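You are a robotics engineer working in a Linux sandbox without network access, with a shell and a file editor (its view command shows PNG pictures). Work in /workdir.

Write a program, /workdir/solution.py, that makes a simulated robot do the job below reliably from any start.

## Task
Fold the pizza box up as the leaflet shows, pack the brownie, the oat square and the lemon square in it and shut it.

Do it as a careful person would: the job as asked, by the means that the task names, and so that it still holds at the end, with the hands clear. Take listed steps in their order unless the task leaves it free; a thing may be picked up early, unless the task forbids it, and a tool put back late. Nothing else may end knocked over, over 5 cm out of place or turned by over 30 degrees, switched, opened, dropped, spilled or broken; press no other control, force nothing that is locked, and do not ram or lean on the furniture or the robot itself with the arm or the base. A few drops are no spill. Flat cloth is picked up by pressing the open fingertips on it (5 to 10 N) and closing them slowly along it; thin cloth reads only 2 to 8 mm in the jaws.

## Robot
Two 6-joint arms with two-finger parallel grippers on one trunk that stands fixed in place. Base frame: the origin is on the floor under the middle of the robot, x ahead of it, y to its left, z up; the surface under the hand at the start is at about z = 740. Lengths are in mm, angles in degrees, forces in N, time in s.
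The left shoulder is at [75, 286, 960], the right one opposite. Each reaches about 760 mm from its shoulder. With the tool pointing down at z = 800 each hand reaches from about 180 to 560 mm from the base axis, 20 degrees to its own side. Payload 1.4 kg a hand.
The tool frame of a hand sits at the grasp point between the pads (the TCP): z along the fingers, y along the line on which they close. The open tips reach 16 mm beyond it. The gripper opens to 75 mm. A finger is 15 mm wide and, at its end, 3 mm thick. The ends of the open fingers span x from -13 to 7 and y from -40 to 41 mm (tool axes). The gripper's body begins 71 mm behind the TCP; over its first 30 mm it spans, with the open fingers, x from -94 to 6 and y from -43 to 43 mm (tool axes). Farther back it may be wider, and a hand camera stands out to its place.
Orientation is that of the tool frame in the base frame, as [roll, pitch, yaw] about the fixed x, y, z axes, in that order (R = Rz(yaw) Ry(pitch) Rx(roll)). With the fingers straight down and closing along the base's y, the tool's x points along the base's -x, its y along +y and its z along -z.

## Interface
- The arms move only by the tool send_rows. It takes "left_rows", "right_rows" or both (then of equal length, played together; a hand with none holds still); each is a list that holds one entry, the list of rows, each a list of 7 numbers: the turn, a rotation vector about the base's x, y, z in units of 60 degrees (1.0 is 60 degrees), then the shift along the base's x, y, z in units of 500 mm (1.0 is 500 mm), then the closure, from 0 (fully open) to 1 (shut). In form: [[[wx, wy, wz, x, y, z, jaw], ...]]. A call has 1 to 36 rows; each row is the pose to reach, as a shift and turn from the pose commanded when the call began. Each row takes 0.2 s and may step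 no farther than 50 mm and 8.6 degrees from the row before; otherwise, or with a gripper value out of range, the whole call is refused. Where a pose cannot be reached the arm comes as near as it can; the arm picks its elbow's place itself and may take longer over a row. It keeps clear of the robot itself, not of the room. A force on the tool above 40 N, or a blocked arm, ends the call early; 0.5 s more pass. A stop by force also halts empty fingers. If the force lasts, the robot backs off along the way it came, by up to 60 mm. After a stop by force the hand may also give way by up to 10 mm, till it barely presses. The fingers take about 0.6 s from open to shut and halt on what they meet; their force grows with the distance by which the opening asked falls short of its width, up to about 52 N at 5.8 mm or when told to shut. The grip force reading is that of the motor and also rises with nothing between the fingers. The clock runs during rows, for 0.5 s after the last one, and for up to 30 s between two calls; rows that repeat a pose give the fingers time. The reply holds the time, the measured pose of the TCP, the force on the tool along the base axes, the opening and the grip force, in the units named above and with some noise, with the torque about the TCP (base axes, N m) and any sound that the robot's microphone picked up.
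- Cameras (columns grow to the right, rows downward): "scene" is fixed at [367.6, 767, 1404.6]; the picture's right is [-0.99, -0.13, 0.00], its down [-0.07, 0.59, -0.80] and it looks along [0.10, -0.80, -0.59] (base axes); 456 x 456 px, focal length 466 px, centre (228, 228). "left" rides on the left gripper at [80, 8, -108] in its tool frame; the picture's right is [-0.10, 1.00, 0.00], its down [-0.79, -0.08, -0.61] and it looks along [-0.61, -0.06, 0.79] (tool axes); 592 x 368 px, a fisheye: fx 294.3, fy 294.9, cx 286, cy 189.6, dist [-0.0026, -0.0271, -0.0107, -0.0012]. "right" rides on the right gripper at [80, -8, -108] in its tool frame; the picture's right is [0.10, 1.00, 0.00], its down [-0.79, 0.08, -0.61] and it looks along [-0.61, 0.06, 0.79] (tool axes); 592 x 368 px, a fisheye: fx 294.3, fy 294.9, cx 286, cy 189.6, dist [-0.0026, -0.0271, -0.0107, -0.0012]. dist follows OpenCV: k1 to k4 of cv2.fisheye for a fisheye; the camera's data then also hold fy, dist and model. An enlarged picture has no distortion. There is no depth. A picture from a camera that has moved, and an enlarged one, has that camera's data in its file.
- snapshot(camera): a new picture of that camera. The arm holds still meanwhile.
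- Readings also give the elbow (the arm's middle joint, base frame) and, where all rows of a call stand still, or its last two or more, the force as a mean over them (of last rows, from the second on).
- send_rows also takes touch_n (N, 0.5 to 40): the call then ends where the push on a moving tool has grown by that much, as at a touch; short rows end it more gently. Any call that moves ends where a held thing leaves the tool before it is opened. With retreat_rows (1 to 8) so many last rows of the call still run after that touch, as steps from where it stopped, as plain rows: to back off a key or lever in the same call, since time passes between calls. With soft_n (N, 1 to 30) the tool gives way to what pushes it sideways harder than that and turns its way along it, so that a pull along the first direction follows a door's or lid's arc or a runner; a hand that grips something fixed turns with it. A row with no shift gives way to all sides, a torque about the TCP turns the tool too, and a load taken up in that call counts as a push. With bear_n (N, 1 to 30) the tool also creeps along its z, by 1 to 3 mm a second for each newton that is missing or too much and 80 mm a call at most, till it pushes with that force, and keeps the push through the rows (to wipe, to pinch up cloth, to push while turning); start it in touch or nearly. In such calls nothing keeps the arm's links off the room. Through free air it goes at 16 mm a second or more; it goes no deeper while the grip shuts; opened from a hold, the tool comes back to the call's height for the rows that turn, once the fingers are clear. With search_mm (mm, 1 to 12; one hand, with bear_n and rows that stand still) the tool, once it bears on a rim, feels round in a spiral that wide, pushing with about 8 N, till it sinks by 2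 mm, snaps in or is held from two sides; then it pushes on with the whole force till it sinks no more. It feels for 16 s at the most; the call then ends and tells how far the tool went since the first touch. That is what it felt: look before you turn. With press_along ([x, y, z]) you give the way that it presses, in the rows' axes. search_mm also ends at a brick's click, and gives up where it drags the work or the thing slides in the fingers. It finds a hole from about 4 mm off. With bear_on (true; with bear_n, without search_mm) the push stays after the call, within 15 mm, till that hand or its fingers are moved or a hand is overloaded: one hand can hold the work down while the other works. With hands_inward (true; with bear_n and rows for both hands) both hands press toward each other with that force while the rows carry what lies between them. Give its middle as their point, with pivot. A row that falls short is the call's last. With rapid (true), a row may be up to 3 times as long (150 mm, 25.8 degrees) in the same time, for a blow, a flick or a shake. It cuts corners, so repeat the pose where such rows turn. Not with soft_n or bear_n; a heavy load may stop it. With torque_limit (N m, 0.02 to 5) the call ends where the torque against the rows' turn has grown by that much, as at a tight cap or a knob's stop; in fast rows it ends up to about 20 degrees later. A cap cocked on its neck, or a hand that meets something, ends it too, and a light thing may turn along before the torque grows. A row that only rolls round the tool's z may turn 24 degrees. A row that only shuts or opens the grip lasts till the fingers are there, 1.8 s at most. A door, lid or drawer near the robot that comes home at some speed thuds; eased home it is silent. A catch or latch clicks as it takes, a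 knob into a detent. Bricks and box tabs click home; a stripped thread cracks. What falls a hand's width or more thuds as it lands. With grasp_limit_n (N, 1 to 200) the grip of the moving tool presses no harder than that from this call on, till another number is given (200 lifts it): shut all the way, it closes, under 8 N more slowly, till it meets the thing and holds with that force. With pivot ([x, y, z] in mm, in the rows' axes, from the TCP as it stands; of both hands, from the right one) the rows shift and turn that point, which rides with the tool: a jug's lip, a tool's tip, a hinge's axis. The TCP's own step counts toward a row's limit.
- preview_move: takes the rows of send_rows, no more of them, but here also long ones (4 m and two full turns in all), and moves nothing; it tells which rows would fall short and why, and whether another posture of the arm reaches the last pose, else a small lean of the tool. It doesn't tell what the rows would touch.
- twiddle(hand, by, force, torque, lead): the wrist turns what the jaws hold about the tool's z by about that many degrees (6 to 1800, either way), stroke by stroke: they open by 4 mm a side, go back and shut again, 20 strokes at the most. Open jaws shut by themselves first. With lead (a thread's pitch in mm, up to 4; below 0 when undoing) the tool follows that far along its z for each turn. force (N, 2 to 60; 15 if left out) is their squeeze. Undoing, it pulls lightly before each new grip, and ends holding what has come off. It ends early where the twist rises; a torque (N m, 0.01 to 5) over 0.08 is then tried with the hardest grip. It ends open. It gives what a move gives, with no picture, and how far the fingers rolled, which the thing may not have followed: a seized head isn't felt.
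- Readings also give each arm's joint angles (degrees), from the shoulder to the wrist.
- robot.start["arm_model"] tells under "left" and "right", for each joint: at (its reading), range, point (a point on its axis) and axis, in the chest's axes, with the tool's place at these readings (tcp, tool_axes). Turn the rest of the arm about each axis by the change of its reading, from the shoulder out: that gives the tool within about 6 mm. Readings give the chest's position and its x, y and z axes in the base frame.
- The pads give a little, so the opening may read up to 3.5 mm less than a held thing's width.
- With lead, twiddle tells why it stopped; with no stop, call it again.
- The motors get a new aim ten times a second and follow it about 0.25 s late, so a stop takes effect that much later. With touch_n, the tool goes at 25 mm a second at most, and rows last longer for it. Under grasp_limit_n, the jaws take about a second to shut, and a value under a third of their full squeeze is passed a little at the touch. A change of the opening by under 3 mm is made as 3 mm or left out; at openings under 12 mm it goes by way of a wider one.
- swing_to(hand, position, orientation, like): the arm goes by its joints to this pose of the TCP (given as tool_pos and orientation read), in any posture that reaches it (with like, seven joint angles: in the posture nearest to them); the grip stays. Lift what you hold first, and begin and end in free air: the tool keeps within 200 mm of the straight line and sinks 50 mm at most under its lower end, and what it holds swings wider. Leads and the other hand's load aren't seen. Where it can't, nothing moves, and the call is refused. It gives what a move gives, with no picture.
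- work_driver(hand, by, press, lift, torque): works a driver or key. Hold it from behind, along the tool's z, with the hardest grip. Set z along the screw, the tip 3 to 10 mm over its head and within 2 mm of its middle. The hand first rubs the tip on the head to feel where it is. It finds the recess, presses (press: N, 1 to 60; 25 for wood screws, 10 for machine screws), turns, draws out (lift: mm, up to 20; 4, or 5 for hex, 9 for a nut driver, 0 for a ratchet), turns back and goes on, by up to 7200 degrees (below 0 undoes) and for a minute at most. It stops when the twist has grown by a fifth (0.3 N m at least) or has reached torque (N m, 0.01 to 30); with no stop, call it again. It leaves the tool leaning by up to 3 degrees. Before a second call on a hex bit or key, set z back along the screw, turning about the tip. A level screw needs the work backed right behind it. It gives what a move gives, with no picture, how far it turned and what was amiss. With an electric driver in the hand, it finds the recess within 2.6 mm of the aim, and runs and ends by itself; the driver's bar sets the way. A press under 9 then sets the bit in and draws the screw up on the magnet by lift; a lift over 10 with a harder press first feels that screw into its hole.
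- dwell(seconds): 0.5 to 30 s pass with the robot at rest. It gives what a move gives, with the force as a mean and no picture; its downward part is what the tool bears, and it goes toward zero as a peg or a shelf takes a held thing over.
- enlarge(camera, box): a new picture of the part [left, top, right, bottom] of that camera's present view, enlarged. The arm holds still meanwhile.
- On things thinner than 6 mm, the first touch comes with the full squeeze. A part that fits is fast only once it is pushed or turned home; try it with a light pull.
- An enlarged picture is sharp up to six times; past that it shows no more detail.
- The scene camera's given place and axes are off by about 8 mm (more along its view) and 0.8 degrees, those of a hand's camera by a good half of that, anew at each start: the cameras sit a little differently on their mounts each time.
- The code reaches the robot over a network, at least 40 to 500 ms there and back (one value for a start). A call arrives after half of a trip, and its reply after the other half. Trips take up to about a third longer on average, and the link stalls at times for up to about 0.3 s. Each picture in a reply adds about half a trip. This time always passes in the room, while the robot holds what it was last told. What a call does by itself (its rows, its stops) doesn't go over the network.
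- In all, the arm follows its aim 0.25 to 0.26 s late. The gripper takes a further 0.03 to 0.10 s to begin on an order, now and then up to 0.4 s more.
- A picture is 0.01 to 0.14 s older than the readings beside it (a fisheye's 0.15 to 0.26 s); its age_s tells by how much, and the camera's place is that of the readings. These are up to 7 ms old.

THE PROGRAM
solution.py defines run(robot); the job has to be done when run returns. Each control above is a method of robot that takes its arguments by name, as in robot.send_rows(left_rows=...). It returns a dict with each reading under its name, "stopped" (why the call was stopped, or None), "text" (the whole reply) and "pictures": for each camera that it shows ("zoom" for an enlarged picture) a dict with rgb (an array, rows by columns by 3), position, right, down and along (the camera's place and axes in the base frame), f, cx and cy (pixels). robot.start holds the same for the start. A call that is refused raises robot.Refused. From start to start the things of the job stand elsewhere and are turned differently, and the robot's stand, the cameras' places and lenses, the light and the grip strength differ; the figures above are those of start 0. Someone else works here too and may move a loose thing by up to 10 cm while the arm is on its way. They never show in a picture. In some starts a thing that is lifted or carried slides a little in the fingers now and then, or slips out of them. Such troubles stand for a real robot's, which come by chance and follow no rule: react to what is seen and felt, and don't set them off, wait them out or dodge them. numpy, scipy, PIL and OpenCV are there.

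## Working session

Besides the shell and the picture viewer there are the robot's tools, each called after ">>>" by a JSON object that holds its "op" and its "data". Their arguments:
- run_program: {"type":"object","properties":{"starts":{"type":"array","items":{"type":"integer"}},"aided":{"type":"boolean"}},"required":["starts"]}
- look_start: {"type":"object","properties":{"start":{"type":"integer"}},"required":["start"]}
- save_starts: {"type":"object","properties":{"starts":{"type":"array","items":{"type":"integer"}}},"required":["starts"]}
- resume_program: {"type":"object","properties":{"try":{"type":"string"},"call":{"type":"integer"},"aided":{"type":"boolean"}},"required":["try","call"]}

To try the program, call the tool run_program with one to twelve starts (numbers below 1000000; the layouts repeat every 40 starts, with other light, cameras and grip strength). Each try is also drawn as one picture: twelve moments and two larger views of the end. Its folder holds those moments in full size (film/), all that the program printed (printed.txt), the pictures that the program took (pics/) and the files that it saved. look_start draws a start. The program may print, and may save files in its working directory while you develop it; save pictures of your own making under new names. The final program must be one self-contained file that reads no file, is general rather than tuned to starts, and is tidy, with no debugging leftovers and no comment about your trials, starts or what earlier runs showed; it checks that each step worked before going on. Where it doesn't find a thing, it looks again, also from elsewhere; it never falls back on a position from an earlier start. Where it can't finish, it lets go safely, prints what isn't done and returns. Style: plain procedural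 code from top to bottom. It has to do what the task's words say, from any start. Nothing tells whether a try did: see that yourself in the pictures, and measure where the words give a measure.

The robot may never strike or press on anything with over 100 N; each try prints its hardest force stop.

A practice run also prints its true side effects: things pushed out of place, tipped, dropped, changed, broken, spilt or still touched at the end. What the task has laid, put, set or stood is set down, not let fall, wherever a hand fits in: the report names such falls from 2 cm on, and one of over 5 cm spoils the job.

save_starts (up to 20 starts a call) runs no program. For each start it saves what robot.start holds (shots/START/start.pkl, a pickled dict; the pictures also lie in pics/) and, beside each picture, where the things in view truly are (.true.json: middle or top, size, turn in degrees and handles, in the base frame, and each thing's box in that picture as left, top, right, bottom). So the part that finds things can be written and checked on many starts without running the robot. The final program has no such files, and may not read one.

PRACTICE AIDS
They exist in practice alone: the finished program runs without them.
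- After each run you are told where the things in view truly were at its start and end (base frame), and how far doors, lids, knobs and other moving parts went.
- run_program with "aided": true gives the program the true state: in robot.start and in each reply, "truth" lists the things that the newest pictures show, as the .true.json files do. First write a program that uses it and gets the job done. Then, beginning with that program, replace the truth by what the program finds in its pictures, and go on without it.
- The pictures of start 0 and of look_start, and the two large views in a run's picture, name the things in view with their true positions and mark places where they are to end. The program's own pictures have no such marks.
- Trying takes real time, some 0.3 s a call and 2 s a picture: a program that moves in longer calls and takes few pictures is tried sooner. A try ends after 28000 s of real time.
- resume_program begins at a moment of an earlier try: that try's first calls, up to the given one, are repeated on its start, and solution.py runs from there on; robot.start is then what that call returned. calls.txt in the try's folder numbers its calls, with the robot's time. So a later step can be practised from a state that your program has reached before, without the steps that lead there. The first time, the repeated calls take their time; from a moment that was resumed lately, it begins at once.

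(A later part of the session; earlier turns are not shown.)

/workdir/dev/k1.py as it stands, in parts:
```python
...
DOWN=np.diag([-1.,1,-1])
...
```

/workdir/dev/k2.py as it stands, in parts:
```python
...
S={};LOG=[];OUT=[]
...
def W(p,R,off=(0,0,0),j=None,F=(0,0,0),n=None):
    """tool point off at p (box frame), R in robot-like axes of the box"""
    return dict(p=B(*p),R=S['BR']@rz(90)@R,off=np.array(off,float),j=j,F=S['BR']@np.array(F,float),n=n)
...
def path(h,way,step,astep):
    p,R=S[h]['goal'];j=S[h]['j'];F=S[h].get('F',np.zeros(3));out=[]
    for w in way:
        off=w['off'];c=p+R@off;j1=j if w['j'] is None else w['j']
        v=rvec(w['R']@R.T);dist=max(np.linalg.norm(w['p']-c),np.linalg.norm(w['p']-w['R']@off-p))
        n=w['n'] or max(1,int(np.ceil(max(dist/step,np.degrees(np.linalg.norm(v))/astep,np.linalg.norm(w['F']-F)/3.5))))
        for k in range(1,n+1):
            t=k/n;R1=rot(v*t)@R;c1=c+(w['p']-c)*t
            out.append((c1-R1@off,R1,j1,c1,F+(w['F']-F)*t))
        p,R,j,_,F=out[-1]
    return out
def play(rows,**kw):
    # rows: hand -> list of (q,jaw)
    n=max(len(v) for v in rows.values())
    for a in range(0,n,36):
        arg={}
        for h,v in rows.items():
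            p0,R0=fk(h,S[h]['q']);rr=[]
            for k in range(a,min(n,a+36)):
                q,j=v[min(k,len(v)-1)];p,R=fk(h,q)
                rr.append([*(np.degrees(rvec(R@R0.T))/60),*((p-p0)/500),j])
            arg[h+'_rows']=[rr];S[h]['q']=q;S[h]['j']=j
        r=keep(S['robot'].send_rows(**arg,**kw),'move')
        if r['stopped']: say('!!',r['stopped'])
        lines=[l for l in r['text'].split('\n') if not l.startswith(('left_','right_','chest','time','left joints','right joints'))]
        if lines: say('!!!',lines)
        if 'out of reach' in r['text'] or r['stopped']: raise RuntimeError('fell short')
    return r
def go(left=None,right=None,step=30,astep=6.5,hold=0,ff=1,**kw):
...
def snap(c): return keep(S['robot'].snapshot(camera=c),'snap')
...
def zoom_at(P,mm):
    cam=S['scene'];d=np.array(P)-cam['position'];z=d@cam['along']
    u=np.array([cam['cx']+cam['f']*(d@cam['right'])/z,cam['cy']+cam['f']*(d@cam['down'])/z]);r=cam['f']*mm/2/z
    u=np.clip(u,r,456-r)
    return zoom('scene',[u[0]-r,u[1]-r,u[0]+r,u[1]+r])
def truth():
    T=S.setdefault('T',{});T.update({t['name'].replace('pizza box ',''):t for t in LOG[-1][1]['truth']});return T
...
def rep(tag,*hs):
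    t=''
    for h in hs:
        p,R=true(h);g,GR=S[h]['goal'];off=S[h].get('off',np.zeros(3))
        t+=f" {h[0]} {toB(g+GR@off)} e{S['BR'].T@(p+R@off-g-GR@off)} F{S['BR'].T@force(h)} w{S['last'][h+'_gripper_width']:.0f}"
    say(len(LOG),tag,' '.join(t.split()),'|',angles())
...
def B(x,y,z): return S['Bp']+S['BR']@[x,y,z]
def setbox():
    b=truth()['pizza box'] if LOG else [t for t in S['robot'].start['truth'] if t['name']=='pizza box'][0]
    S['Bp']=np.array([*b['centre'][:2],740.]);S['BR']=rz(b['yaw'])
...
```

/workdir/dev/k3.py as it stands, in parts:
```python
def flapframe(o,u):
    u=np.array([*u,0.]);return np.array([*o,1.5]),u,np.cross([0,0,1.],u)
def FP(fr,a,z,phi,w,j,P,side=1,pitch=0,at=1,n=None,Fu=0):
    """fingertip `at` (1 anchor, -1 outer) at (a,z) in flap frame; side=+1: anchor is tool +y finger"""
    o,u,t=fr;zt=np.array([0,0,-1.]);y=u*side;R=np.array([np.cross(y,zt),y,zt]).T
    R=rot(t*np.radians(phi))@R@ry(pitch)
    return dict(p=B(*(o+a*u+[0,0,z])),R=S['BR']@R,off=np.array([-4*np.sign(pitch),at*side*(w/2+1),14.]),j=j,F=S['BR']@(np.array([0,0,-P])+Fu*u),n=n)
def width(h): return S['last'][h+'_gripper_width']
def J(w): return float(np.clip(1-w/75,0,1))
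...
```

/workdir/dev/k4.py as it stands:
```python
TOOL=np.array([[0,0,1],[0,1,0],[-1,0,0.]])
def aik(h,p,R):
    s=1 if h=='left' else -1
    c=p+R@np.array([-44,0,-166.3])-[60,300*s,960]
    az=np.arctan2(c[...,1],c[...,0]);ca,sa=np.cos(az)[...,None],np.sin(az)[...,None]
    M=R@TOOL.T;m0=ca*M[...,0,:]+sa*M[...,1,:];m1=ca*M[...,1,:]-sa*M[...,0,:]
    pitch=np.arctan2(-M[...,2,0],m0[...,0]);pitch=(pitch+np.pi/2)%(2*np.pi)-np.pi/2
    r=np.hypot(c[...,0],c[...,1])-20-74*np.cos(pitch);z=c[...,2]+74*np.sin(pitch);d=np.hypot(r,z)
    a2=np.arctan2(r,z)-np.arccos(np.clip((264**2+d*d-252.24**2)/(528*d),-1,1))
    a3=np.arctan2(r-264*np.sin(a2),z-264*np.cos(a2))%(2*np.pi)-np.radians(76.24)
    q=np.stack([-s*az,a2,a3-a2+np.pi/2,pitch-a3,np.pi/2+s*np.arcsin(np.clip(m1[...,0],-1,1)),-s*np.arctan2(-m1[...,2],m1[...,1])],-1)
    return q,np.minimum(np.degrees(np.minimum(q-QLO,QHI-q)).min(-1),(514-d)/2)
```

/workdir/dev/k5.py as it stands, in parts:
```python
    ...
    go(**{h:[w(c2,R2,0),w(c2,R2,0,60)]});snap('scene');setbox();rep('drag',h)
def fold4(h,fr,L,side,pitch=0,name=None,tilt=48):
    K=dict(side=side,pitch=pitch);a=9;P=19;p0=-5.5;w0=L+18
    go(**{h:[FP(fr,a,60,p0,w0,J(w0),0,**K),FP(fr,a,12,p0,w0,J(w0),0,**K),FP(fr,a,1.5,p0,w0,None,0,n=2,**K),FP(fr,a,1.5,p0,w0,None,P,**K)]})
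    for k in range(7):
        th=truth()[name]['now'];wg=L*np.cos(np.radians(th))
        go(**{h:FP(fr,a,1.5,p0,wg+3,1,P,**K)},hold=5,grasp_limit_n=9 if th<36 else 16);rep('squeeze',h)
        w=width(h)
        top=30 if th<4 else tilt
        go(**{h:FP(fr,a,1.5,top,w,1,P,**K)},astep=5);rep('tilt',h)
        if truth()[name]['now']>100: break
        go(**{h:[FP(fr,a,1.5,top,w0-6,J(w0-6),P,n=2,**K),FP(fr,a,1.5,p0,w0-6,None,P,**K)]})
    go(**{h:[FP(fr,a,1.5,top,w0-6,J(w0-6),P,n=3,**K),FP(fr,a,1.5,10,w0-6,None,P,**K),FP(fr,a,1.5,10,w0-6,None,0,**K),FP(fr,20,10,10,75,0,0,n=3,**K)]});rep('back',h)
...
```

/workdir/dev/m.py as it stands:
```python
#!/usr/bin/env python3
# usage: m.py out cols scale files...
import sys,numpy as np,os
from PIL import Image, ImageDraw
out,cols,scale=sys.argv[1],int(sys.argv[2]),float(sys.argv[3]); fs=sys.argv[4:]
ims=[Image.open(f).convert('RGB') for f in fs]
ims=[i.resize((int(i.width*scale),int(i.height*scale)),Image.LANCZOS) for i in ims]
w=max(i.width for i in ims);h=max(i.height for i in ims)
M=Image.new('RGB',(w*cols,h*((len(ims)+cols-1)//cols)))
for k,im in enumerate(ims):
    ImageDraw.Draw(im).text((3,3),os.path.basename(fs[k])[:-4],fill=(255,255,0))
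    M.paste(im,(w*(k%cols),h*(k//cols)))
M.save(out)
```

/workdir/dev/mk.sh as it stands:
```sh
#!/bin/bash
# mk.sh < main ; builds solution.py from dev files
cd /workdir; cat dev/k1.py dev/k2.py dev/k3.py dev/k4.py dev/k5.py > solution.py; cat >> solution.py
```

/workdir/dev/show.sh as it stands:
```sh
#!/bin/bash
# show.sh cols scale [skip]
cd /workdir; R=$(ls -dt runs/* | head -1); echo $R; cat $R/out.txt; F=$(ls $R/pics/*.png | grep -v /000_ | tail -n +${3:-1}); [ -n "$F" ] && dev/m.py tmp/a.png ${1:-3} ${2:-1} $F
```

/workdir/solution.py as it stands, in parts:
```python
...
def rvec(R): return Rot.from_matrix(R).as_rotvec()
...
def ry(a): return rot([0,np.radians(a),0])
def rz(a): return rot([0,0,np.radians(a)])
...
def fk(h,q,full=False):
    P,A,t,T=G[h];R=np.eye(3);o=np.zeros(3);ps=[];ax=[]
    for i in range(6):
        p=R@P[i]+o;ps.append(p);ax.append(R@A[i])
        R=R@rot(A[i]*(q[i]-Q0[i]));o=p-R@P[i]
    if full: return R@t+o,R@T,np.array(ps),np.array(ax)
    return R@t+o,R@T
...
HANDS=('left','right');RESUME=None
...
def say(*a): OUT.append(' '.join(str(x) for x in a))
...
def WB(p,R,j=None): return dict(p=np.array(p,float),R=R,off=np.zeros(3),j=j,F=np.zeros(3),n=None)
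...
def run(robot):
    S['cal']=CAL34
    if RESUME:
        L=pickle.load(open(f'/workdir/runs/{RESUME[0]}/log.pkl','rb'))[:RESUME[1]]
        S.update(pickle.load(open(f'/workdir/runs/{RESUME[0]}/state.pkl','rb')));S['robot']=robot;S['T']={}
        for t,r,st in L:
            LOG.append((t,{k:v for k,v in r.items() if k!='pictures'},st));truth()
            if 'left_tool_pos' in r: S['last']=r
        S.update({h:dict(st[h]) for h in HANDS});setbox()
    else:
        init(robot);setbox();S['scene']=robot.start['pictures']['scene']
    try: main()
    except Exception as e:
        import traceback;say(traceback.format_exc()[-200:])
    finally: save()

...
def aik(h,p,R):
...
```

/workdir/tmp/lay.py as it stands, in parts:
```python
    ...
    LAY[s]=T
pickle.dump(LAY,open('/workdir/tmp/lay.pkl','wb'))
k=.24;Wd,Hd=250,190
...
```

```bash
cd /workdir
python3 - <<'E'
s=open('dev/k5.py').read()
s+='''
def sind(a): return np.sin(np.radians(a))
def cosd(a): return np.cos(np.radians(a))
def stroke(h,fr,L,side,th0,th1,pitch=0,top=42,P=17):
    K=dict(side=side,pitch=pitch);a=min(68-L*cosd(th0),52);A=np.array([a,1.5])
    def span(th):
        d=np.array([-L*cosd(th)-1.5*sind(th),L*sind(th)-1.5*cosd(th)])-A;return np.hypot(*d),np.degrees(np.arctan2(d[1],-d[0]))
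    te=min(th1,90+top);d,e=span(te);c1=max(8,d*sind(e-top));d,e=span(th0);c0=d*sind(e-2)
    way=[FP(fr,a,55,2,75,0,0,**K),FP(fr,a,10,2,75,0,0,**K),FP(fr,a,1.5,2,75,0,0,n=2,**K),FP(fr,a,1.5,2,75,0,P,**K)]
    go(**{h:way});rep(f'press a{a:.0f} c{c0:.0f} {c1:.0f}',h);way=[]
    for th in np.linspace(th0,te,int((te-th0)/6)+1):
        d,e=span(th);c=c0+(c1-c0)*(th-th0)/(te-th0);w=np.sqrt(d*d-c*c)-1;phi=min(top,e-np.degrees(np.arcsin(c/d)))
        way.append(FP(fr,a,1.5,phi,w,J(w),P,Fu=3,**K))
    go(**{h:way},grasp_limit_n=40);rep(f'fold {th:.0f} {phi:.0f} {w:.0f} {S["last"][h+"_force"]}',h);way=[]
    if th1>te:
        r=L-c1;p0=phi
        for th in np.linspace(te,th1,int((th1-te)/4)+1)[1:]:
            tip=np.array([-r*cosd(th)-1.5*sind(th),r*sind(th)-1.5*cosd(th)]);phi=min(p0,np.degrees(np.arcsin((tip[1]-2.5)/w)))
            way.append(FP(fr,*tip,phi,w,J(w),min(23,P+(th-te)/2.5),Fu=5*(180-th)/45,at=-1,**K))
        go(**{h:way},hold=1);rep(f'flat {th:.0f} {phi:.0f} {w:.0f} {S["last"][h+"_force"]}',h)
        a=tip[0]+w*cosd(phi)
    go(**{h:[FP(fr,a,1.5,phi,w,J(w),12,**K),FP(fr,a,1.5,12,70,J(70),12,n=7,**K),FP(fr,a,1.5,12,70,None,0,**K),FP(fr,a,55,5,70,None,0,**K)]});rep('off',h)
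def ratchet(h,fr,L,side,pitch=0,name=None,tilt=45):
    K=dict(side=side,pitch=pitch);a=13;P=17;p0=-4.5;w0=L+16
    go(**{h:[FP(fr,a,60,p0,w0,J(w0),0,**K),FP(fr,a,12,p0,w0,J(w0),0,**K),FP(fr,a,1.5,p0,w0,None,0,n=2,**K),FP(fr,a,1.5,p0,w0,None,P,Fu=2,**K)]});rep('press',h)
    for k in range(7):
        th=truth()[name]['now'];wg=L*np.cos(np.radians(th))
        go(**{h:FP(fr,a,1.5,p0,wg+a-3,1,P,Fu=2,**K)},hold=6,grasp_limit_n=9);rep(f'squeeze {S["last"][h+"_gripper_force"]}',h)
        w=width(h);a=4
        top=30 if th<4 else tilt
        go(**{h:FP(fr,a,1.5,top,w,1,P,**K)},astep=5);rep('tilt',h)
        if truth()[name]['now']>55: break
        go(**{h:[FP(fr,a,1.5,top,w0-4,J(w0-4),P,n=2,**K),FP(fr,a,1.5,p0,w0-4,None,P,**K)]})
    go(**{h:[FP(fr,a,1.5,top,w0,J(w0),P,n=3,**K),FP(fr,a,1.5,top-10,w0,None,5,**K),FP(fr,15,10,10,w0,None,0,**K),FP(fr,25,20,2,75,0,0,n=3,**K)]});rep('back',h)
'''
s=s.replace(s[s.index('def fold4'):s.index('def sind')],'')
open('dev/k5.py','w').write(s)
E
dev/mk.sh <<'E'
RESUME=('020_start34',20)
def main():
    stroke('left',flapframe((-76.5,0),(1,0)),45.4,-1,56,158);setbox()
    fr=flapframe((76.5,0),(-1,0))
    ratchet('left',fr,45.4,1,name='right side');setbox()
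    for a,b in((24,88),(40,115),(56,158)): stroke('left',fr,45.4,1,a,b);setbox()
    go(left=W([0,-100,150],DOWN,j=0));snap('left');zoom_at(B(0,0,0),400);rep('end')
E
```

```text
(no output)
```

>>> {"op": "resume_program", "data": {"try": "020_start34", "call": 20, "aided": true}}

```text
start 34: the program ran to its end; ended at 56 s after 3 calls; force stops 0; side effects: bake box is still touched; bake box left side is still touched; picture: runs/023_start34/film.png
truly, at the start (base frame, mm): pizza box middle [347.0, 99.0, 741.0], turned -90.0 degrees; brownie middle [446.0, -125.0, 761.0], turned 171.0 degrees; pizza box inside top [348.0, 99.0, 743.0], turned -90.0 degrees; oat square middle [426.0, -213.0, 761.0], turned 161.0 degrees; lemon square middle [407.0, -301.0, 761.0], turned 170.0 degrees; pizza box right front ear middle [239.0, -1.0, 741.0], turned to -0.0 degrees (shut 90.0, open 0.0); pizza box front wall middle [241.0, 99.0, 741.0], turned to -0.0 degrees (shut 90.0, open 0.0); pizza box wall top middle [215.0, 99.0, 741.0], turned to -0.0 degrees (shut 90.0, open 0.0); pizza box right side middle [347.0, -2.0, 741.0], turned to 0.0 degrees (shut 90.0, open 0.0); pizza box inner wall middle [188.0, 99.0, 741.0], turned to -0.0 degrees (shut 90.0, open 0.0); pizza box left front ear middle [239.0, 199.0, 741.0], turned to -0.0 degrees (shut 90.0, open 0.0); pizza box left side middle [347.0, 199.0, 741.0], turned to 0.0 degrees (shut 90.0, open 0.0); pizza box right back ear middle [451.0, -1.0, 741.0], turned to 0.0 degrees (shut 90.0, open 0.0); pizza box back wall middle [452.0, 99.0, 741.0], turned to -0.0 degrees (shut 90.0, open 0.0); serving board middle [426.0, -213.0, 746.0], turned 167.0 degrees; pizza box left back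 ear middle [451.0, 199.0, 741.0], turned to 0.0 degrees (shut 90.0, open 0.0)
truly, at the end (base frame, mm): pizza box middle [368.0, 128.0, 741.0], turned -91.0 degrees; brownie middle [446.0, -125.0, 761.0], turned 171.0 degrees; pizza box inside top [370.0, 127.0, 743.0], turned -91.0 degrees; oat square middle [426.0, -213.0, 761.0], turned 161.0 degrees; lemon square middle [407.0, -301.0, 761.0], turned 170.0 degrees; pizza box left side middle [369.0, 188.0, 759.0], turned to 131.2 degrees (shut 90.0, open 0.0); pizza box left back ear middle [474.0, 187.0, 759.0], turned to 0.1 degrees (shut 90.0, open 0.0); pizza box left front ear middle [262.0, 190.0, 759.0], turned to -0.0 degrees (shut 90.0, open 0.0); pizza box front wall middle [263.0, 129.0, 742.0], turned to 0.1 degrees (shut 90.0, open 0.0); pizza box back wall middle [474.0, 126.0, 741.0], turned to 0.1 degrees (shut 90.0, open 0.0); pizza box right side middle [367.0, 27.0, 742.0], turned to 0.3 degrees (shut 90.0, open 0.0); pizza box wall top middle [236.0, 130.0, 742.0], turned to -0.0 degrees (shut 90.0, open 0.0); pizza box inner wall middle [210.0, 130.0, 742.0], turned to -0.0 degrees (shut 90.0, open 0.0); pizza box right back ear middle [471.0, 26.0, 742.0], turned to 0.3 degrees (shut 90.0, open 0.0); pizza box right front ear middle [259.0, 29.0, 742.0], turned to 0.3 degrees (shut 90.0, open 0.0); carbon cartridge middle [389.0, 345.0, 790.0], turned -90.0 degrees
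truly, parts that move: pizza box right front ear turns from 90 (shut) to 0 (open) degrees: -0 at the start, -0 to 0.3 on the way, 0.3 at the end; pizza box front wall turns from 90 (shut) to 0 (open) degrees: -0 at the start, -0 to 0.3 on the way, 0.1 at the end; pizza box wall top turns from 90 (shut) to 0 (open) degrees: -0 at the start, -0 to -0 on the way, -0 at the end; pizza box right side turns from 90 (shut) to 0 (open) degrees: 0 at the start, 0 to 0.3 on the way, 0.3 at the end; pizza box inner wall turns from 90 (shut) to 0 (open) degrees: -0 at the start, -0 to -0 on the way, -0 at the end; pizza box left front ear turns from 90 (shut) to 0 (open) degrees: -0 at the start, -0 to -0 on the way, -0 at the end; pizza box left side turns from 90 (shut) to 0 (open) degrees: 0 at the start, 0 to 131.2 on the way, 131.2 at the end; pizza box right back ear turns from 90 (shut) to 0 (open) degrees: 0 at the start, 0 to 0.3 on the way, 0.3 at the end
```

```bash
cd /workdir; dev/show.sh 3 1
```

```text
runs/023_start34
21 press a43 c33 16 l [-33.9 -0. 3. ] e[-1. -1.4 -2.7] F[ 1.2 -0.7 -18.4] w75 | [368.0, 127.0, 741.0] -91.0 t0 ls=59
22 fold 132 42 31 [-0.3, 4.5, 18.2] l [-33.9 -0. 3. ] e[ 3.7 -0.8 -2.3] F[ 3.3 0.6 -14.9] w31 | [368.0, 128.0, 741.0] -91.0 t0 ls=131
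           ~~~~~~~~~~~~^^
Refused: row 1 steps farther than a row can; nothing moved
ls: cannot access 'runs/023_start34/pics/*.png': No such file or directory
```

```bash
cd /workdir; python3 - <<'E'
s=open('dev/k2.py').read()
s=s.replace("""    n=max(len(v) for v in rows.values())
    for a in range(0,n,36):""","""    n=max(len(v) for v in rows.values());fine={h:[] for h in rows};prev={h:S[h]['q'] for h in rows}
    for k in range(n):
        now={h:v[min(k,len(v)-1)] for h,v in rows.items()};m=1
        for h in rows:
            (p0,R0),(p1,R1)=fk(h,prev[h]),fk(h,now[h][0]);m=max(m,int(max(np.linalg.norm(p1-p0)/44,np.degrees(np.linalg.norm(rvec(R1@R0.T)))/7.8))+1)
        for h in rows:
            fine[h]+=[(prev[h]+(now[h][0]-prev[h])*(i+1)/m,now[h][1]) for i in range(m)];prev[h]=now[h][0]
    rows=fine;n=max(len(v) for v in rows.values())
    for a in range(0,n,36):""")
open('dev/k2.py','w').write(s)
s=open('dev/k5.py').read()
s=s.replace("way.append(FP(fr,*tip,phi,w,J(w),min(23,P+(th-te)/2.5),Fu=5*(180-th)/45,at=-1,**K))","way.append(FP(fr,*tip,phi,w,J(w),min(23,P+(th-te)/2.5),Fu=5*(180-th)/45,at=-1,n=1 if way else 3,**K))")
open('dev/k5.py','w').write(s)
s=open('dev/k2.py').read()
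s=s.replace("F=S[h].get('F',np.zeros(3));out=[]","F=S[h].get('F',np.zeros(3));out=[];o0=S[h].get('off',np.zeros(3))")
s=s.replace("out.append((c1-R1@off,R1,j1,c1,F+(w['F']-F)*t))\n        p,R,j,_,F=out[-1]","out.append((c1-R1@off,R1,j1,c1+R1@(o0-off)*(1-t),F+(w['F']-F)*t))\n        p,R,j,_,F=out[-1];o0=off")
open('dev/k2.py','w').write(s)
E
sed -n '/^RESUME=(/,$p' solution.py > tmp/main.py; dev/mk.sh < tmp/main.py
```

```text
(no output)
```

>>> {"op": "resume_program", "data": {"try": "020_start34", "call": 20, "aided": true}}

```text
start 34: the program ran to its end; ended at 122 s after 27 calls; force stops 0; side effects: none; picture: runs/024_start34/film.png
truly, at the start (base frame, mm): pizza box middle [347.0, 99.0, 741.0], turned -90.0 degrees; brownie middle [446.0, -125.0, 761.0], turned 171.0 degrees; pizza box inside top [348.0, 99.0, 743.0], turned -90.0 degrees; oat square middle [426.0, -213.0, 761.0], turned 161.0 degrees; lemon square middle [407.0, -301.0, 761.0], turned 170.0 degrees; pizza box right front ear middle [239.0, -1.0, 741.0], turned to -0.0 degrees (shut 90.0, open 0.0); pizza box front wall middle [241.0, 99.0, 741.0], turned to -0.0 degrees (shut 90.0, open 0.0); pizza box wall top middle [215.0, 99.0, 741.0], turned to -0.0 degrees (shut 90.0, open 0.0); pizza box right side middle [347.0, -2.0, 741.0], turned to 0.0 degrees (shut 90.0, open 0.0); pizza box inner wall middle [188.0, 99.0, 741.0], turned to -0.0 degrees (shut 90.0, open 0.0); pizza box left front ear middle [239.0, 199.0, 741.0], turned to -0.0 degrees (shut 90.0, open 0.0); pizza box left side middle [347.0, 199.0, 741.0], turned to 0.0 degrees (shut 90.0, open 0.0); pizza box right back ear middle [451.0, -1.0, 741.0], turned to 0.0 degrees (shut 90.0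, open 0.0); pizza box back wall middle [452.0, 99.0, 741.0], turned to -0.0 degrees (shut 90.0, open 0.0); serving board middle [426.0, -213.0, 746.0], turned 167.0 degrees; pizza box left back ear middle [451.0, 199.0, 741.0], turned to 0.0 degrees (shut 90.0, open 0.0)
truly, at the end (base frame, mm): pizza box middle [372.0, 140.0, 742.0], turned -92.0 degrees; brownie middle [446.0, -125.0, 761.0], turned 171.0 degrees; pizza box inside top [373.0, 140.0, 743.0], turned -92.0 degrees; oat square middle [426.0, -213.0, 761.0], turned 161.0 degrees; lemon square middle [407.0, -301.0, 761.0], turned 170.0 degrees; pizza box front wall middle [266.0, 143.0, 742.0], turned to 0.2 degrees (shut 90.0, open 0.0); pizza box right front ear middle [261.0, 60.0, 764.0], turned to 0.0 degrees (shut 90.0, open 0.0); pizza box left front ear middle [267.0, 227.0, 764.0], turned to -0.5 degrees (shut 90.0, open 0.0); pizza box wall top middle [239.0, 144.0, 742.0], turned to -0.1 degrees (shut 90.0, open 0.0); pizza box inner wall middle [213.0, 145.0, 742.0], turned to -0.0 degrees (shut 90.0, open 0.0); pizza box right side middle [369.0, 56.0, 764.0], turned to 72.8 degrees (shut 90.0, open 0.0); pizza box left side middle [374.0, 223.0, 764.0], turned to 74.2 degrees (shut 90.0, open 0.0); pizza box back wall middle [477.0, 136.0, 742.0], turned to -0.0 degrees (shut 90.0, open 0.0); pizza box right back ear middle [473.0, 53.0, 764.0], turned to 0.2 degrees (shut 90.0, open 0.0); pizza box left back ear middle [479.0, 219.0, 764.0], turned to -0.5 degrees (shut 90.0, open 0.0); carbon cartridge middle [389.0, 345.0, 790.0], turned -90.0 degrees
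truly, parts that move: pizza box right front ear turns from 90 (shut) to 0 (open) degrees: -0 at the start, -0 to 0.3 on the way, 0 at the end; pizza box front wall turns from 90 (shut) to 0 (open) degrees: -0 at the start, -0 to 0.3 on the way, 0.2 at the end; pizza box wall top turns from 90 (shut) to 0 (open) degrees: -0 at the start, -0.1 to -0 on the way, -0.1 at the end; pizza box right side turns from 90 (shut) to 0 (open) degrees: 0 at the start, 0 to 130.9 on the way, 72.8 at the end; pizza box inner wall turns from 90 (shut) to 0 (open) degrees: -0 at the start, -0 to -0 on the way, -0 at the end; pizza box left front ear turns from 90 (shut) to 0 (open) degrees: -0 at the start, -0.5 to -0 on the way, -0.5 at the end; pizza box left side turns from 90 (shut) to 0 (open) degrees: 0 at the start, 0 to 134.4 on the way, 74.2 at the end; pizza box right back ear turns from 90 (shut) to 0 (open) degrees: 0 at the start, 0 to 0.4 on the way, 0.2 at the end
```

```bash
cd /workdir; dev/show.sh 3 1
```

```text
runs/024_start34
21 press a43 c33 16 l [-33.9 -0. 3. ] e[-0.9 -2.8 -2.6] F[ 1.1 -0.6 -18.2] w75 | [368.0, 127.0, 741.0] -91.0 t0 ls=59
22 fold 132 42 31 [-4.2, 7.0, 19.2] l [-33.9 -0. 3. ] e[ 3.6 -2.2 -2.4] F[ 3.2 0.7 -15.1] w31 | [368.0, 127.0, 741.0] -91.0 t0 ls=131
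23 flat 158 19 31 [2.6, 3.0, 20.5] l [-49.6 -0. 14. ] e[-12.6 -1.8 -0.9] F[ 4.7 -0.8 -21.3] w31 | [368.0, 127.0, 741.0] -91.0 t0 ls=134
24 off l [-20.1 0. 56.5] e[0.2 0.2 0.1] F[-0.4 -0.1 2.6] w70 | [368.0, 124.0, 741.0] -91.0 t0 ls=75
25 press l [63.5 0. 3. ] e[ 0.3 -1.7 -0.5] F[ -2. -0.7 -18.8] w61 | [368.0, 124.0, 741.0] -91.0 t0 ls=75
26 squeeze 11.2 l [63.5 0. 3. ] e[ 4.3 -0.4 -1.2] F[ -2.5 0.1 -16.6] w55 | [368.0, 122.0, 741.0] -91.0 t0 ls=75
27 tilt l [72.5 0. 3. ] e[-11.9 -1.4 -4.9] F[ 1.2 -0.3 -14.6] w40 | [368.0, 121.0, 741.0] -91.0 t0 ls=75 rs=6
29 squeeze 10.3 l [72.5 0. 3. ] e[ 4.7 0.6 -1. ] F[ -2.9 0.5 -16.4] w49 | [368.0, 119.0, 741.0] -90.0 t0 ls=75 rs=6
30 tilt l [72.5 0. 3. ] e[-1. 0.1 -4.5] F[ -2.1 -0.4 -13.4] w43 | [369.0, 123.0, 741.0] -91.0 t0 ls=75 rs=50
32 squeeze 10.7 l [72.5 0. 3. ] e[ 5.5 1.8 -0.6] F[ -2.7 0.3 -15.6] w42 | [369.0, 121.0, 742.0] -90.0 t0 ls=75 rs=17
33 tilt l [72.5 0. 3. ] e[ 1.7 0.8 -2.7] F[ -2.4 -0.1 -13.5] w41 | [369.0, 121.0, 741.0] -90.0 t0 ls=75 rs=65
34 back l [51.5 -0. 21.5] e[-0.5 -0.5 -1.3] F[-0.1 -0.1 1.3] w75 | [370.0, 127.0, 741.0] -91.0 t0 ls=75 rs=30
35 press a27 c13 13 l [50. 0. 3.] e[-1.3 -1.1 -1.7] F[ -0.4 -0.3 -19. ] w74 | [370.0, 127.0, 741.0] -91.0 t0 ls=75 rs=30
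36 fold 88 42 50 [0.6, -4.4, 18.5] l [50. 0. 3.] e[-1.1 0.4 -3.5] F[ -4.4 0. -13.4] w49 | [371.0, 132.0, 741.0] -92.0 t0 ls=74 rs=75
37 off l [50. 0. 56.5] e[-0.3 0.2 1.3] F[0. 0.3 2.6] w71 | [371.0, 133.0, 741.0] -92.0 t0 ls=74 rs=36
38 press a33 c24 20 l [43.3 -0. 3. ] e[-1.3 -2.9 -1.8] F[ -0.2 -0.3 -18.4] w75 | [371.0, 133.0, 741.0] -92.0 t0 ls=74 rs=36
39 fold 115 42 37 [0.4, -4.9, 16.8] l [43.3 -0. 3. ] e[-2.2 -1.5 -3.4] F[ -3.8 0.2 -14. ] w37 | [371.0, 134.0, 741.0] -92.0 t0 ls=74 rs=111
40 off l [43.3 -0. 56.5] e[-0.5 -0.7 1.3] F[0. 0.4 3.2] w70 | [371.0, 134.0, 741.0] -92.0 t0 ls=74 rs=56
41 press a43 c33 16 l [33.9 0. 3. ] e[ 0.4 -1.5 -1.6] F[ -0.2 -0.5 -18.7] w75 | [371.0, 134.0, 741.0] -92.0 t0 ls=74 rs=56
42 fold 132 42 31 [0.9, -2.7, 18.9] l [33.9 0. 3. ] e[-3.2 -0.5 -3.3] F[ -3.1 -0. -15.1] w31 | [371.0, 134.0, 741.0] -92.0 t0 ls=74 rs=130
43 flat 158 19 31 [-2.2, -4.8, 17.2] l [49.6 0. 14. ] e[ 9.9 -1.2 -2.5] F[ -5.6 0.2 -19.2] w31 | [372.0, 136.0, 741.0] -92.0 t0 ls=74 rs=131
44 off l [20.1 -0. 56.5] e[ 0.7 -0.4 1.1] F[-0.2 0.4 3.7] w70 | [372.0, 140.0, 742.0] -92.0 t0 ls=74 rs=73
47 end  | [372.0, 140.0, 742.0] -92.0 t0 ls=74 rs=73
```

```bash
cd /workdir; cat > dev/k6.py <<'E'
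FINGER=np.array([(0,2,8,6),(-8,5,-15,13),(-15,9,-44,20),(-50,10,-50,15),(-82,11,-56,15)],float)
PALM=np.array([(-20,22,-78,24),(-68,22,-78,24),(-20,-22,-78,24),(-68,-22,-78,24),(-44,0,-105,32),(-44,0,-135,32),(-44,0,-166,32),(92,0,-120,22),(20,0,-118,10),(55,0,-119,10)],float)
RADII=np.r_[FINGER[:,3],FINGER[:,3],PALM[:,3],33,33,38,38,[35]*5,[40]*3]
def balls(h,p,R,w):
    s=1 if h=='left' else -1
    q,m=aik(h,p,R);az=-s*q[...,0];a2=q[...,1];a3=q[...,2]+a2-np.pi/2;pt=q[...,3]+a3
    v=lambda a:np.stack([np.sin(a)*np.cos(az),np.sin(a)*np.sin(az),np.cos(a)],-1)
    sh=np.array([60,300*s,960])+20*v(0*az+np.pi/2);el=sh+264*v(a2);j4=el+252.24*v(a3+np.radians(76.24));c=j4+74*v(pt+np.pi/2);up=v(pt)
    f=FINGER[:,:3]+np.asarray(w,float)[...,None,None]*[0,.5,0]+0*p[...,None,:]
    L=np.concatenate([f,f*[1,-1,1],PALM[:,:3]+0*p[...,None,:]],-2)
    arm=[c+up*35,c+up*65,j4,(j4+c)/2+up*30]+[j4-t*v(a3+np.pi/2) for t in(50,100,150,200,245)]+[el,el*.7+sh*.3,el*.4+sh*.6]
    return np.concatenate([p[...,None,:]+L@np.swapaxes(R,-1,-2),np.stack(arm,-2)],-2),m
def room(h,X):
    s=1 if h=='left' else -1
    d=np.hypot(np.maximum(X[...,0]-161,0),np.maximum(X[...,2]-857,0))
    d=np.minimum(d,np.hypot(X[...,0]-60,X[...,1]-300*s)-57)-RADII;d[...,-6:]=99
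    t=X[...,2]-743-RADII;t[...,[0,1,5,6]]=99;d=np.minimum(d,t)
    for a,b,r,top in S.get('things',[]):
        e=b-a;k=np.clip((X[...,:2]-a)@e/(e@e+1e-9),0,1);flat=np.linalg.norm(X[...,:2]-a-k[...,None]*e,axis=-1)-r
        d=np.minimum(d,np.hypot(np.maximum(flat,0),np.maximum(X[...,2]-top,0))-RADII)
    return d.min(-1)
def apart(X,Y):
    Y=Y.reshape(-1,3);r=np.tile(RADII,len(Y)//len(RADII));A=X.reshape(-1,3).astype('f4')
    d=np.sqrt(np.maximum((A*A).sum(1)[:,None]+(Y*Y).sum(1).astype('f4')-2*A@Y.T.astype('f4'),0))-r.astype('f4')
    return (d.min(1).reshape(X.shape[:-1])-RADII).min(-1)
def walls(X,segs):
    d=99
    for a,b in segs:
        a,b=B(*a,0)[:2],B(*b,0)[:2];e=b-a;k=np.clip((X[...,:2]-a)@e/(e@e),0,1)
        d=np.minimum(d,(np.hypot(np.linalg.norm(X[...,:2]-a-k[...,None]*e,axis=-1),np.maximum(X[...,2]-790,0))-RADII).min(-1))
    return d
def wayballs(h,way):
    p=np.array([w['p']-w['R']@w['off'] for w in way]);R=np.array([w['R'] for w in way])
    return balls(h,p,R,np.array([75*(1-(w['j'] or 0)) for w in way]))
SIDES=[((-80,-80),(-80,80)),((80,-80),(80,80))]
def plan_hold(h,spots,other,segs=SIDES):
    C=[(s,rz(a)@ry(l)@rz(y-a)@DOWN) for s in spots for l in(0,15,28,40,50) for a in (range(0,360,30) if l else[0]) for y in range(0,360,30)]
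    R=np.array([c[1] for c in C]);p=np.array([B(*c[0],3) for c in C])-R[:,:,2]*14
    X,m=balls(h,p,R,np.zeros(len(C)));sc=np.minimum(np.minimum((m-3)*3,room(h,X)*2),walls(X,segs)*2+10);k=np.where(sc>10)[0]
    ap=apart(X[k],other);tot=np.minimum(np.minimum(sc[k],ap),60)+R[k,2,2]*-5;i=k[tot.argmax()]
    say('hold',C[i][0],'lean',round(np.degrees(np.arccos(-R[i,2,2]))),'room',round(sc[i]),'apart',round(ap[tot.argmax()]),np.degrees(aik(h,p[i],R[i])[0]))
    return B(*C[i][0],3),R[i]
def travel(h,w,z=900):
    """up, over by the joints, down to w"""
    p0,R0=S[h]['goal'];p1=w['p']-w['R']@w['off'];way=[];Q=[]
    for p,R in((p0,R0),(p1,w['R'])):
        for dz in np.linspace(max(0,z-p[2]),0,8):
            q,m=aik(h,p+[0,0,dz],R)
            if m>1: break
        Q.append(q)
    n=int(np.degrees(abs(Q[1]-Q[0]).max())/7)+1
    way=[WB(*fk(h,Q[0]+(Q[1]-Q[0])*k/n),j=w['j'] if k else None) for k in range(n+1)]+[w]
    go(**{h:way},step=40,astep=7.5)
def hold(h,spots,other,P=16,segs=SIDES):
    c,R=plan_hold(h,spots,other,segs);o=np.array([0,0,14.])
    w=lambda z,P:dict(p=c+[0,0,z],R=R,off=o,j=1,F=np.array([0,0,-P]),n=None)
    travel(h,w(70,0));go(**{h:[w(10,0),w(0,0),w(0,P)]},grasp_limit_n=20);S['held']=(w(0,0),w(80,0))
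def unhold(h): go(**{h:list(S['held'])})
def home(h): travel(h,WB([290,330 if h=='left' else -300,960],DOWN,0),z=930)
def ear_way(sx,sy,flip,skew,th0=0,end=140,depth=20):
    H=np.array([78*sx,78.25*sy,depth]);turn=sx*sy;way=[];r=45 if flip else 21
    for th,z,w,lead in[(th0,50,45,skew),(th0,0,45,skew),(th0+skew,0,5,0)]+[(t,0,5,0) for t in np.linspace(th0+skew,end,8)[1:]]+[(110,0,5,0),(75,0,5,0),(75,0,25,0),(75,50,25,0)]:
        d=rz(turn*th)@[0,sy,0.];e=rz(turn*(th+lead))@[0,sy,0.];x=e if flip else -e;zt=np.array([0,0,-1.])
        c=H+d*(r+(0 if flip else 13))+[0,0,z]
        way.append(dict(p=B(*c),R=S['BR']@np.array([x,np.cross(zt,x),zt]).T,off=np.array([0 if flip else -13,0,14.]),j=J(w),F=np.zeros(3),n=None))
    return way
def plan_ear(h,sx,sy):
    best=None
    for flip in(0,1):
        for skew in(0,15,30,45):
            way=ear_way(sx,sy,flip,skew);X,m=wayballs(h,way);q=aik(h,np.array([w['p'] for w in way]),np.array([w['R'] for w in way]))[0]
            sc=min(m.min()*2,room(h,X).min(),20)-skew/10-(abs(np.diff(q[:,5])).max()>2)*99
            if best is None or sc>best[0]: best=(sc,way,X,flip,skew)
    say('ear',sx,sy,round(best[0]),best[3:]);return best[1],best[2]
E
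sed -i 's#dev/k5.py >#dev/k5.py dev/k6.py >#' dev/mk.sh
python3 - <<'E'
s=open('dev/k5.py').read()
a=s.index("        r=L-c1;p0=phi");b=s.index("    go(**{h:[FP(fr,a,1.5,phi,w,J(w),12")
s=s[:a]+'''        r=L-c1
        for th in np.linspace(te,th1,int((th1-te)/4)+1)[1:]:
            tip=np.array([-r*cosd(th)-1.5*sind(th),r*sind(th)-1.5*cosd(th)]);d=tip-A-[0,1.5];w=np.hypot(*d)-2;phi=min(top,np.degrees(np.arctan2(d[1],-d[0])))
            way.append(FP(fr,*tip,phi,w,J(w),min(24,P+(th-te)/1.5),Fu=7*(180-th)/45,at=-1,n=1 if way else 3,**K))
        go(**{h:way},hold=1);rep(f'flat {th:.0f} {phi:.0f} {w:.0f} {S["last"][h+"_force"]}',h)
'''+s[b:]
s=s.replace("a=min(68-L*cosd(th0),52)","a=min(68-L*cosd(th0),L+11)")
open('dev/k5.py','w').write(s)
E
cat > tmp/main.py <<'E'
RESUME=('024_start34',45)
def main():
    S['things']=[(np.array([389.,345]),np.array([650.,345]),19,840),(np.array([446.,-125]),np.array([407.,-301]),55,771)]
    stroke('left',flapframe((-76.5,0),(1,0)),45.4,-1,72,160);setbox()
    stroke('left',flapframe((76.5,0),(-1,0)),45.4,1,72,160);setbox()
    for sy,spots in((-1,[(x,y) for x in(-30,0,30) for y in(105,160)]),(1,[(x,y) for x in(-30,0,30) for y in(-40,-110)])):
        home('left');plans=[plan_ear('left',sx,sy) for sx in(-1,1)]
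        hold('right',spots,np.concatenate([p[1] for p in plans]));rep('hold','right')
        for sx in(-1,1):
            setbox();way,X=plan_ear('left',sx,sy);travel('left',way[0]);go(left=way[1:3],hold=1);rep('fork','left')
            go(left=way[3:10]);rep('turned','left');go(left=way[10:]);rep('off','left')
        unhold('right');home('right');setbox()
    travel('left',W([0,-100,150],DOWN,j=0));snap('left');zoom_at(B(0,0,0),400);rep('end')
E
dev/mk.sh < tmp/main.py
cat > dev/dry.py <<'E'
#!/usr/bin/env python3
# dry run of solution.py's main with an ideal robot (needs RESUME)
import os,sys,re
src=open('/workdir/solution.py').read();os.chdir('/workdir/tmp');exec(src)
class Rb:
    Refused=Exception
    def rep(s):
        r=dict(S['last']);r['stopped']=None;r['text']='';r['truth']=list(S['T'].values());r['pictures']={}
        return r
    def send_rows(s,**k):
        X={}
        for h in HANDS:
            p,R=S[h]['goal'];X[h],m=balls(h,p,R,75*(1-S[h]['j']))
            if h+'_rows' in k and (m<2 or room(h,X[h])<5): say('   ?',h,'margin',round(float(m)),'room',round(float(room(h,X[h]))))
        a=apart(X['left'],X['right'])
        if a<25: say('   ? apart',round(float(a)))
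        s.t+=.5+.2*len(k.get('left_rows',k.get('right_rows'))[0]);return s.rep()
    def snapshot(s,**k): return s.rep()
    enlarge=snapshot;t=0
rep=lambda *a:None
rb=Rb();run(rb);print(open('out.txt').read(),'time',round(rb.t))
E
chmod +x dev/dry.py; dev/dry.py
```

```text
!!! ['']
!!! ['']
!!! ['']
!!! ['']
!!! ['']
!!! ['']
!!! ['']
!!! ['']
!!! ['']
ear -1 -1 9 (0, 45)
ear 1 -1 16 (1, 45)
hold (30, 160) lean 40 room 37 apart 39 [32.  68.1 63.5 11.8 72.4 67.9]
!!! ['']
!!! ['']
ear -1 -1 9 (0, 45)
!!! ['']
!!! ['']
!!! ['']
!!! ['']
ear 1 -1 16 (1, 45)
!!! ['']
!!! ['']
!!! ['']
!!! ['']
!!! ['']
!!! ['']
!!! ['']
ear -1 1 -8 (0, 0)
ear 1 1 16 (1, 45)
hold (30, -110) lean 28 room 59 apart 51 [ 67.7  41.2 106.    5.1  93.6 -23.2]
!!! ['']
!!! ['']
ear -1 1 -8 (0, 0)
!!! ['']
!!! ['']
<string>", line 164, in run
  File "<string>", line 346, in main
  File "<string>", line 115, in go
RuntimeError: UNREACHABLE left [436.4 202.3 774. ] 14.0 [  20.1   34.8  109.    36.2   90.  -118. ]

 time 88
```

```bash
cd /workdir; python3 - <<'E'
s=open('dev/k6.py').read()
s=s.replace("for skew in(0,15,30,45):\n            way=ear_way(sx,sy,flip,skew)","for skew,end in[(a,b) for a in(0,15,30,45) for b in(140,130,120)]:\n            way=ear_way(sx,sy,flip,skew,end=end)")
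s=s.replace("min(m.min()*2,room(h,X).min(),20)-skew/10","min(m.min()*4,room(h,X).min(),16)-skew/20+(end-140)/5").replace("best=(sc,way,X,flip,skew)","best=(sc,way,X,flip,skew,end)")
open('dev/k6.py','w').write(s)
s=open('dev/k2.py').read()
s=s.replace("if not l.startswith((","if l and not l.startswith((")
open('dev/k2.py','w').write(s)
E
dev/mk.sh < tmp/main.py; dev/dry.py
```

```text
ear -1 -1 11 (0, 45, 140)
ear 1 -1 15 (1, 0, 140)
hold (30, 160) lean 40 room 37 apart 39 [32.  68.1 63.5 11.8 72.4 67.9]
ear -1 -1 11 (0, 45, 140)
ear 1 -1 15 (1, 0, 140)
ear -1 1 14 (0, 0, 130)
ear 1 1 14 (1, 45, 140)
hold (30, -110) lean 28 room 59 apart 51 [ 67.7  41.2 106.    5.1  93.6 -23.2]
ear -1 1 14 (0, 0, 130)
ear 1 1 14 (1, 45, 140)
 time 124
```

>>> {"op": "resume_program", "data": {"try": "024_start34", "call": 25, "aided": true}}

```text
start 34: the program ran to its end; ended at 68 s after 1 calls; force stops 1, the hardest at 42 N; side effects: none; picture: runs/025_start34/film.png
truly, at the start (base frame, mm): pizza box middle [347.0, 99.0, 741.0], turned -90.0 degrees; brownie middle [446.0, -125.0, 761.0], turned 171.0 degrees; pizza box inside top [348.0, 99.0, 743.0], turned -90.0 degrees; oat square middle [426.0, -213.0, 761.0], turned 161.0 degrees; lemon square middle [407.0, -301.0, 761.0], turned 170.0 degrees; pizza box right front ear middle [239.0, -1.0, 741.0], turned to -0.0 degrees (shut 90.0, open 0.0); pizza box front wall middle [241.0, 99.0, 741.0], turned to -0.0 degrees (shut 90.0, open 0.0); pizza box wall top middle [215.0, 99.0, 741.0], turned to -0.0 degrees (shut 90.0, open 0.0); pizza box right side middle [347.0, -2.0, 741.0], turned to 0.0 degrees (shut 90.0, open 0.0); pizza box inner wall middle [188.0, 99.0, 741.0], turned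 to -0.0 degrees (shut 90.0, open 0.0); pizza box left front ear middle [239.0, 199.0, 741.0], turned to -0.0 degrees (shut 90.0, open 0.0); pizza box left side middle [347.0, 199.0, 741.0], turned to 0.0 degrees (shut 90.0, open 0.0); pizza box right back ear middle [451.0, -1.0, 741.0], turned to 0.0 degrees (shut 90.0, open 0.0); pizza box back wall middle [452.0, 99.0, 741.0], turned to -0.0 degrees (shut 90.0, open 0.0); serving board middle [426.0, -213.0, 746.0], turned 167.0 degrees; pizza box left back ear middle [451.0, 199.0, 741.0], turned to 0.0 degrees (shut 90.0, open 0.0)
truly, at the end (base frame, mm): pizza box middle [362.0, 132.0, 742.0], turned -93.0 degrees; brownie middle [446.0, -125.0, 761.0], turned 171.0 degrees; pizza box inside top [364.0, 132.0, 743.0], turned -93.0 degrees; oat square middle [426.0, -213.0, 761.0], turned 161.0 degrees; lemon square middle [407.0, -301.0, 761.0], turned 170.0 degrees; pizza box right side middle [357.0, 32.0, 742.0], turned to 0.1 degrees (shut 90.0, open 0.0); pizza box right back ear middle [462.0, 27.0, 742.0], turned to 0.4 degrees (shut 90.0, open 0.0); pizza box right front ear middle [250.0, 38.0, 742.0], turned to 0.3 degrees (shut 90.0, open 0.0); pizza box back wall middle [468.0, 127.0, 742.0], turned to -0.0 degrees (shut 90.0, open 0.0); pizza box front wall middle [257.0, 138.0, 742.0], turned to 0.0 degrees (shut 90.0, open 0.0); pizza box wall top middle [230.0, 139.0, 742.0], turned to -0.0 degrees (shut 90.0, open 0.0); pizza box left side middle [367.0, 215.0, 764.0], turned to 74.8 degrees (shut 90.0, open 0.0); pizza box inner wall middle [204.0, 141.0, 742.0], turned to -0.0 degrees (shut 90.0, open 0.0); pizza box left back ear middle [471.0, 210.0, 764.0], turned to -0.5 degrees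 (shut 90.0, open 0.0); pizza box left front ear middle [260.0, 221.0, 764.0], turned to -0.5 degrees (shut 90.0, open 0.0); pizza box right lid wing middle [566.0, 31.0, 742.0], turned to 0.0 degrees (shut 90.0, open 0.0)
truly, parts that move: pizza box right front ear turns from 90 (shut) to 0 (open) degrees: -0 at the start, -0 to 0.3 on the way, 0.3 at the end; pizza box front wall turns from 90 (shut) to 0 (open) degrees: -0 at the start, -0 to 0.3 on the way, 0 at the end; pizza box wall top turns from 90 (shut) to 0 (open) degrees: -0 at the start, -0 to -0 on the way, -0 at the end; pizza box right side turns from 90 (shut) to 0 (open) degrees: 0 at the start, 0 to 0.3 on the way, 0.1 at the end; pizza box inner wall turns from 90 (shut) to 0 (open) degrees: -0 at the start, -0 to -0 on the way, -0 at the end; pizza box left front ear turns from 90 (shut) to 0 (open) degrees: -0 at the start, -0.5 to -0 on the way, -0.5 at the end; pizza box left side turns from 90 (shut) to 0 (open) degrees: 0 at the start, 0 to 134.4 on the way, 74.8 at the end; pizza box right back ear turns from 90 (shut) to 0 (open) degrees: 0 at the start, 0 to 0.4 on the way, 0.4 at the end
```

```bash
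cd /workdir; cat runs/024_start34/calls.txt | tail -4; dev/show.sh 3 1
```

```text
44 119.8 s send_rows
45 121.5 s send_rows
46 121.6 s snapshot
47 121.8 s enlarge
runs/025_start34
!! stopped in row 6 (left hand): the force on the tool passed its limit at 42 N (the readings are from after the stop); the commanded pose is now the measured one
!!! ['stops so far: 1, the hardest at 42 N', 'stopped in row 6 (left hand): the force on the tool passed its limit at 42 N (the readings are from after the stop); the commanded pose is now the measured one']
play
    if 'out of reach' in r['text'] or r['stopped']: raise RuntimeError('fell short')
                                                    ^^^^^^^^^^^^^^^^^^^^^^^^^^^^^^^^
RuntimeError: fell short
ls: cannot access 'runs/025_start34/pics/*.png': No such file or directory
```

>>> {"op": "resume_program", "data": {"try": "024_start34", "call": 45, "aided": true}}

```text
start 34: the program ran to its end; ended at 160 s after 11 calls; force stops 0; side effects: none; picture: runs/026_start34/film.png
truly, at the start (base frame, mm): pizza box middle [347.0, 99.0, 741.0], turned -90.0 degrees; brownie middle [446.0, -125.0, 761.0], turned 171.0 degrees; pizza box inside top [348.0, 99.0, 743.0], turned -90.0 degrees; oat square middle [426.0, -213.0, 761.0], turned 161.0 degrees; lemon square middle [407.0, -301.0, 761.0], turned 170.0 degrees; pizza box right front ear middle [239.0, -1.0, 741.0], turned to -0.0 degrees (shut 90.0, open 0.0); pizza box front wall middle [241.0, 99.0, 741.0], turned to -0.0 degrees (shut 90.0, open 0.0); pizza box wall top middle [215.0, 99.0, 741.0], turned to -0.0 degrees (shut 90.0, open 0.0); pizza box right side middle [347.0, -2.0, 741.0], turned to 0.0 degrees (shut 90.0, open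 0.0); pizza box inner wall middle [188.0, 99.0, 741.0], turned to -0.0 degrees (shut 90.0, open 0.0); pizza box left front ear middle [239.0, 199.0, 741.0], turned to -0.0 degrees (shut 90.0, open 0.0); pizza box left side middle [347.0, 199.0, 741.0], turned to 0.0 degrees (shut 90.0, open 0.0); pizza box right back ear middle [451.0, -1.0, 741.0], turned to 0.0 degrees (shut 90.0, open 0.0); pizza box back wall middle [452.0, 99.0, 741.0], turned to -0.0 degrees (shut 90.0, open 0.0); serving board middle [426.0, -213.0, 746.0], turned 167.0 degrees; pizza box left back ear middle [451.0, 199.0, 741.0], turned to 0.0 degrees (shut 90.0, open 0.0)
truly, at the end (base frame, mm): pizza box middle [373.0, 142.0, 742.0], turned -92.0 degrees; brownie middle [446.0, -125.0, 761.0], turned 171.0 degrees; pizza box inside top [375.0, 142.0, 743.0], turned -92.0 degrees; oat square middle [426.0, -213.0, 761.0], turned 161.0 degrees; lemon square middle [407.0, -301.0, 761.0], turned 170.0 degrees; pizza box back wall middle [478.0, 137.0, 742.0], turned to -0.1 degrees (shut 90.0, open 0.0); pizza box lid middle [578.0, 133.0, 741.0], turned to 0.1 degrees (shut 90.0, open 0.0); pizza box right back ear middle [474.0, 54.0, 764.0], turned to -9.1 degrees (shut 90.0, open 0.0); pizza box right lid wing middle [578.0, 43.0, 742.0], turned to 0.1 degrees (shut 90.0, open 0.0); pizza box left back ear middle [481.0, 220.0, 765.0], turned to -8.2 degrees (shut 90.0, open 0.0); pizza box left lid wing middle [585.0, 223.0, 742.0], turned to 0.1 degrees (shut 90.0, open 0.0); pizza box lid flap middle [674.0, 129.0, 742.0], turned to 0.0 degrees (shut 90.0, open 0.0); pizza box right side middle [370.0, 63.0, 765.0], turned to 83.8 degrees (shut 90.0, open 0.0); pizza box left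 side middle [376.0, 220.0, 765.0], turned to 84.0 degrees (shut 90.0, open 0.0); carbon cartridge middle [389.0, 345.0, 790.0], turned -90.0 degrees; pizza box left front ear middle [270.0, 229.0, 764.0], turned to -8.1 degrees (shut 90.0, open 0.0)
truly, parts that move: pizza box right front ear turns from 90 (shut) to 0 (open) degrees: -0 at the start, -25.5 to 0.3 on the way, -8.9 at the end; pizza box front wall turns from 90 (shut) to 0 (open) degrees: -0 at the start, -0 to 0.3 on the way, 0.3 at the end; pizza box wall top turns from 90 (shut) to 0 (open) degrees: -0 at the start, -0.1 to -0 on the way, -0.1 at the end; pizza box right side turns from 90 (shut) to 0 (open) degrees: 0 at the start, 0 to 148.1 on the way, 83.8 at the end; pizza box inner wall turns from 90 (shut) to 0 (open) degrees: -0 at the start, -0 to -0 on the way, -0 at the end; pizza box left front ear turns from 90 (shut) to 0 (open) degrees: -0 at the start, -23.3 to -0 on the way, -8.1 at the end; pizza box left side turns from 90 (shut) to 0 (open) degrees: 0 at the start, 0 to 147.5 on the way, 84 at the end; pizza box right back ear turns from 90 (shut) to 0 (open) degrees: 0 at the start, -25.7 to 0.4 on the way, -9.1 at the end
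```

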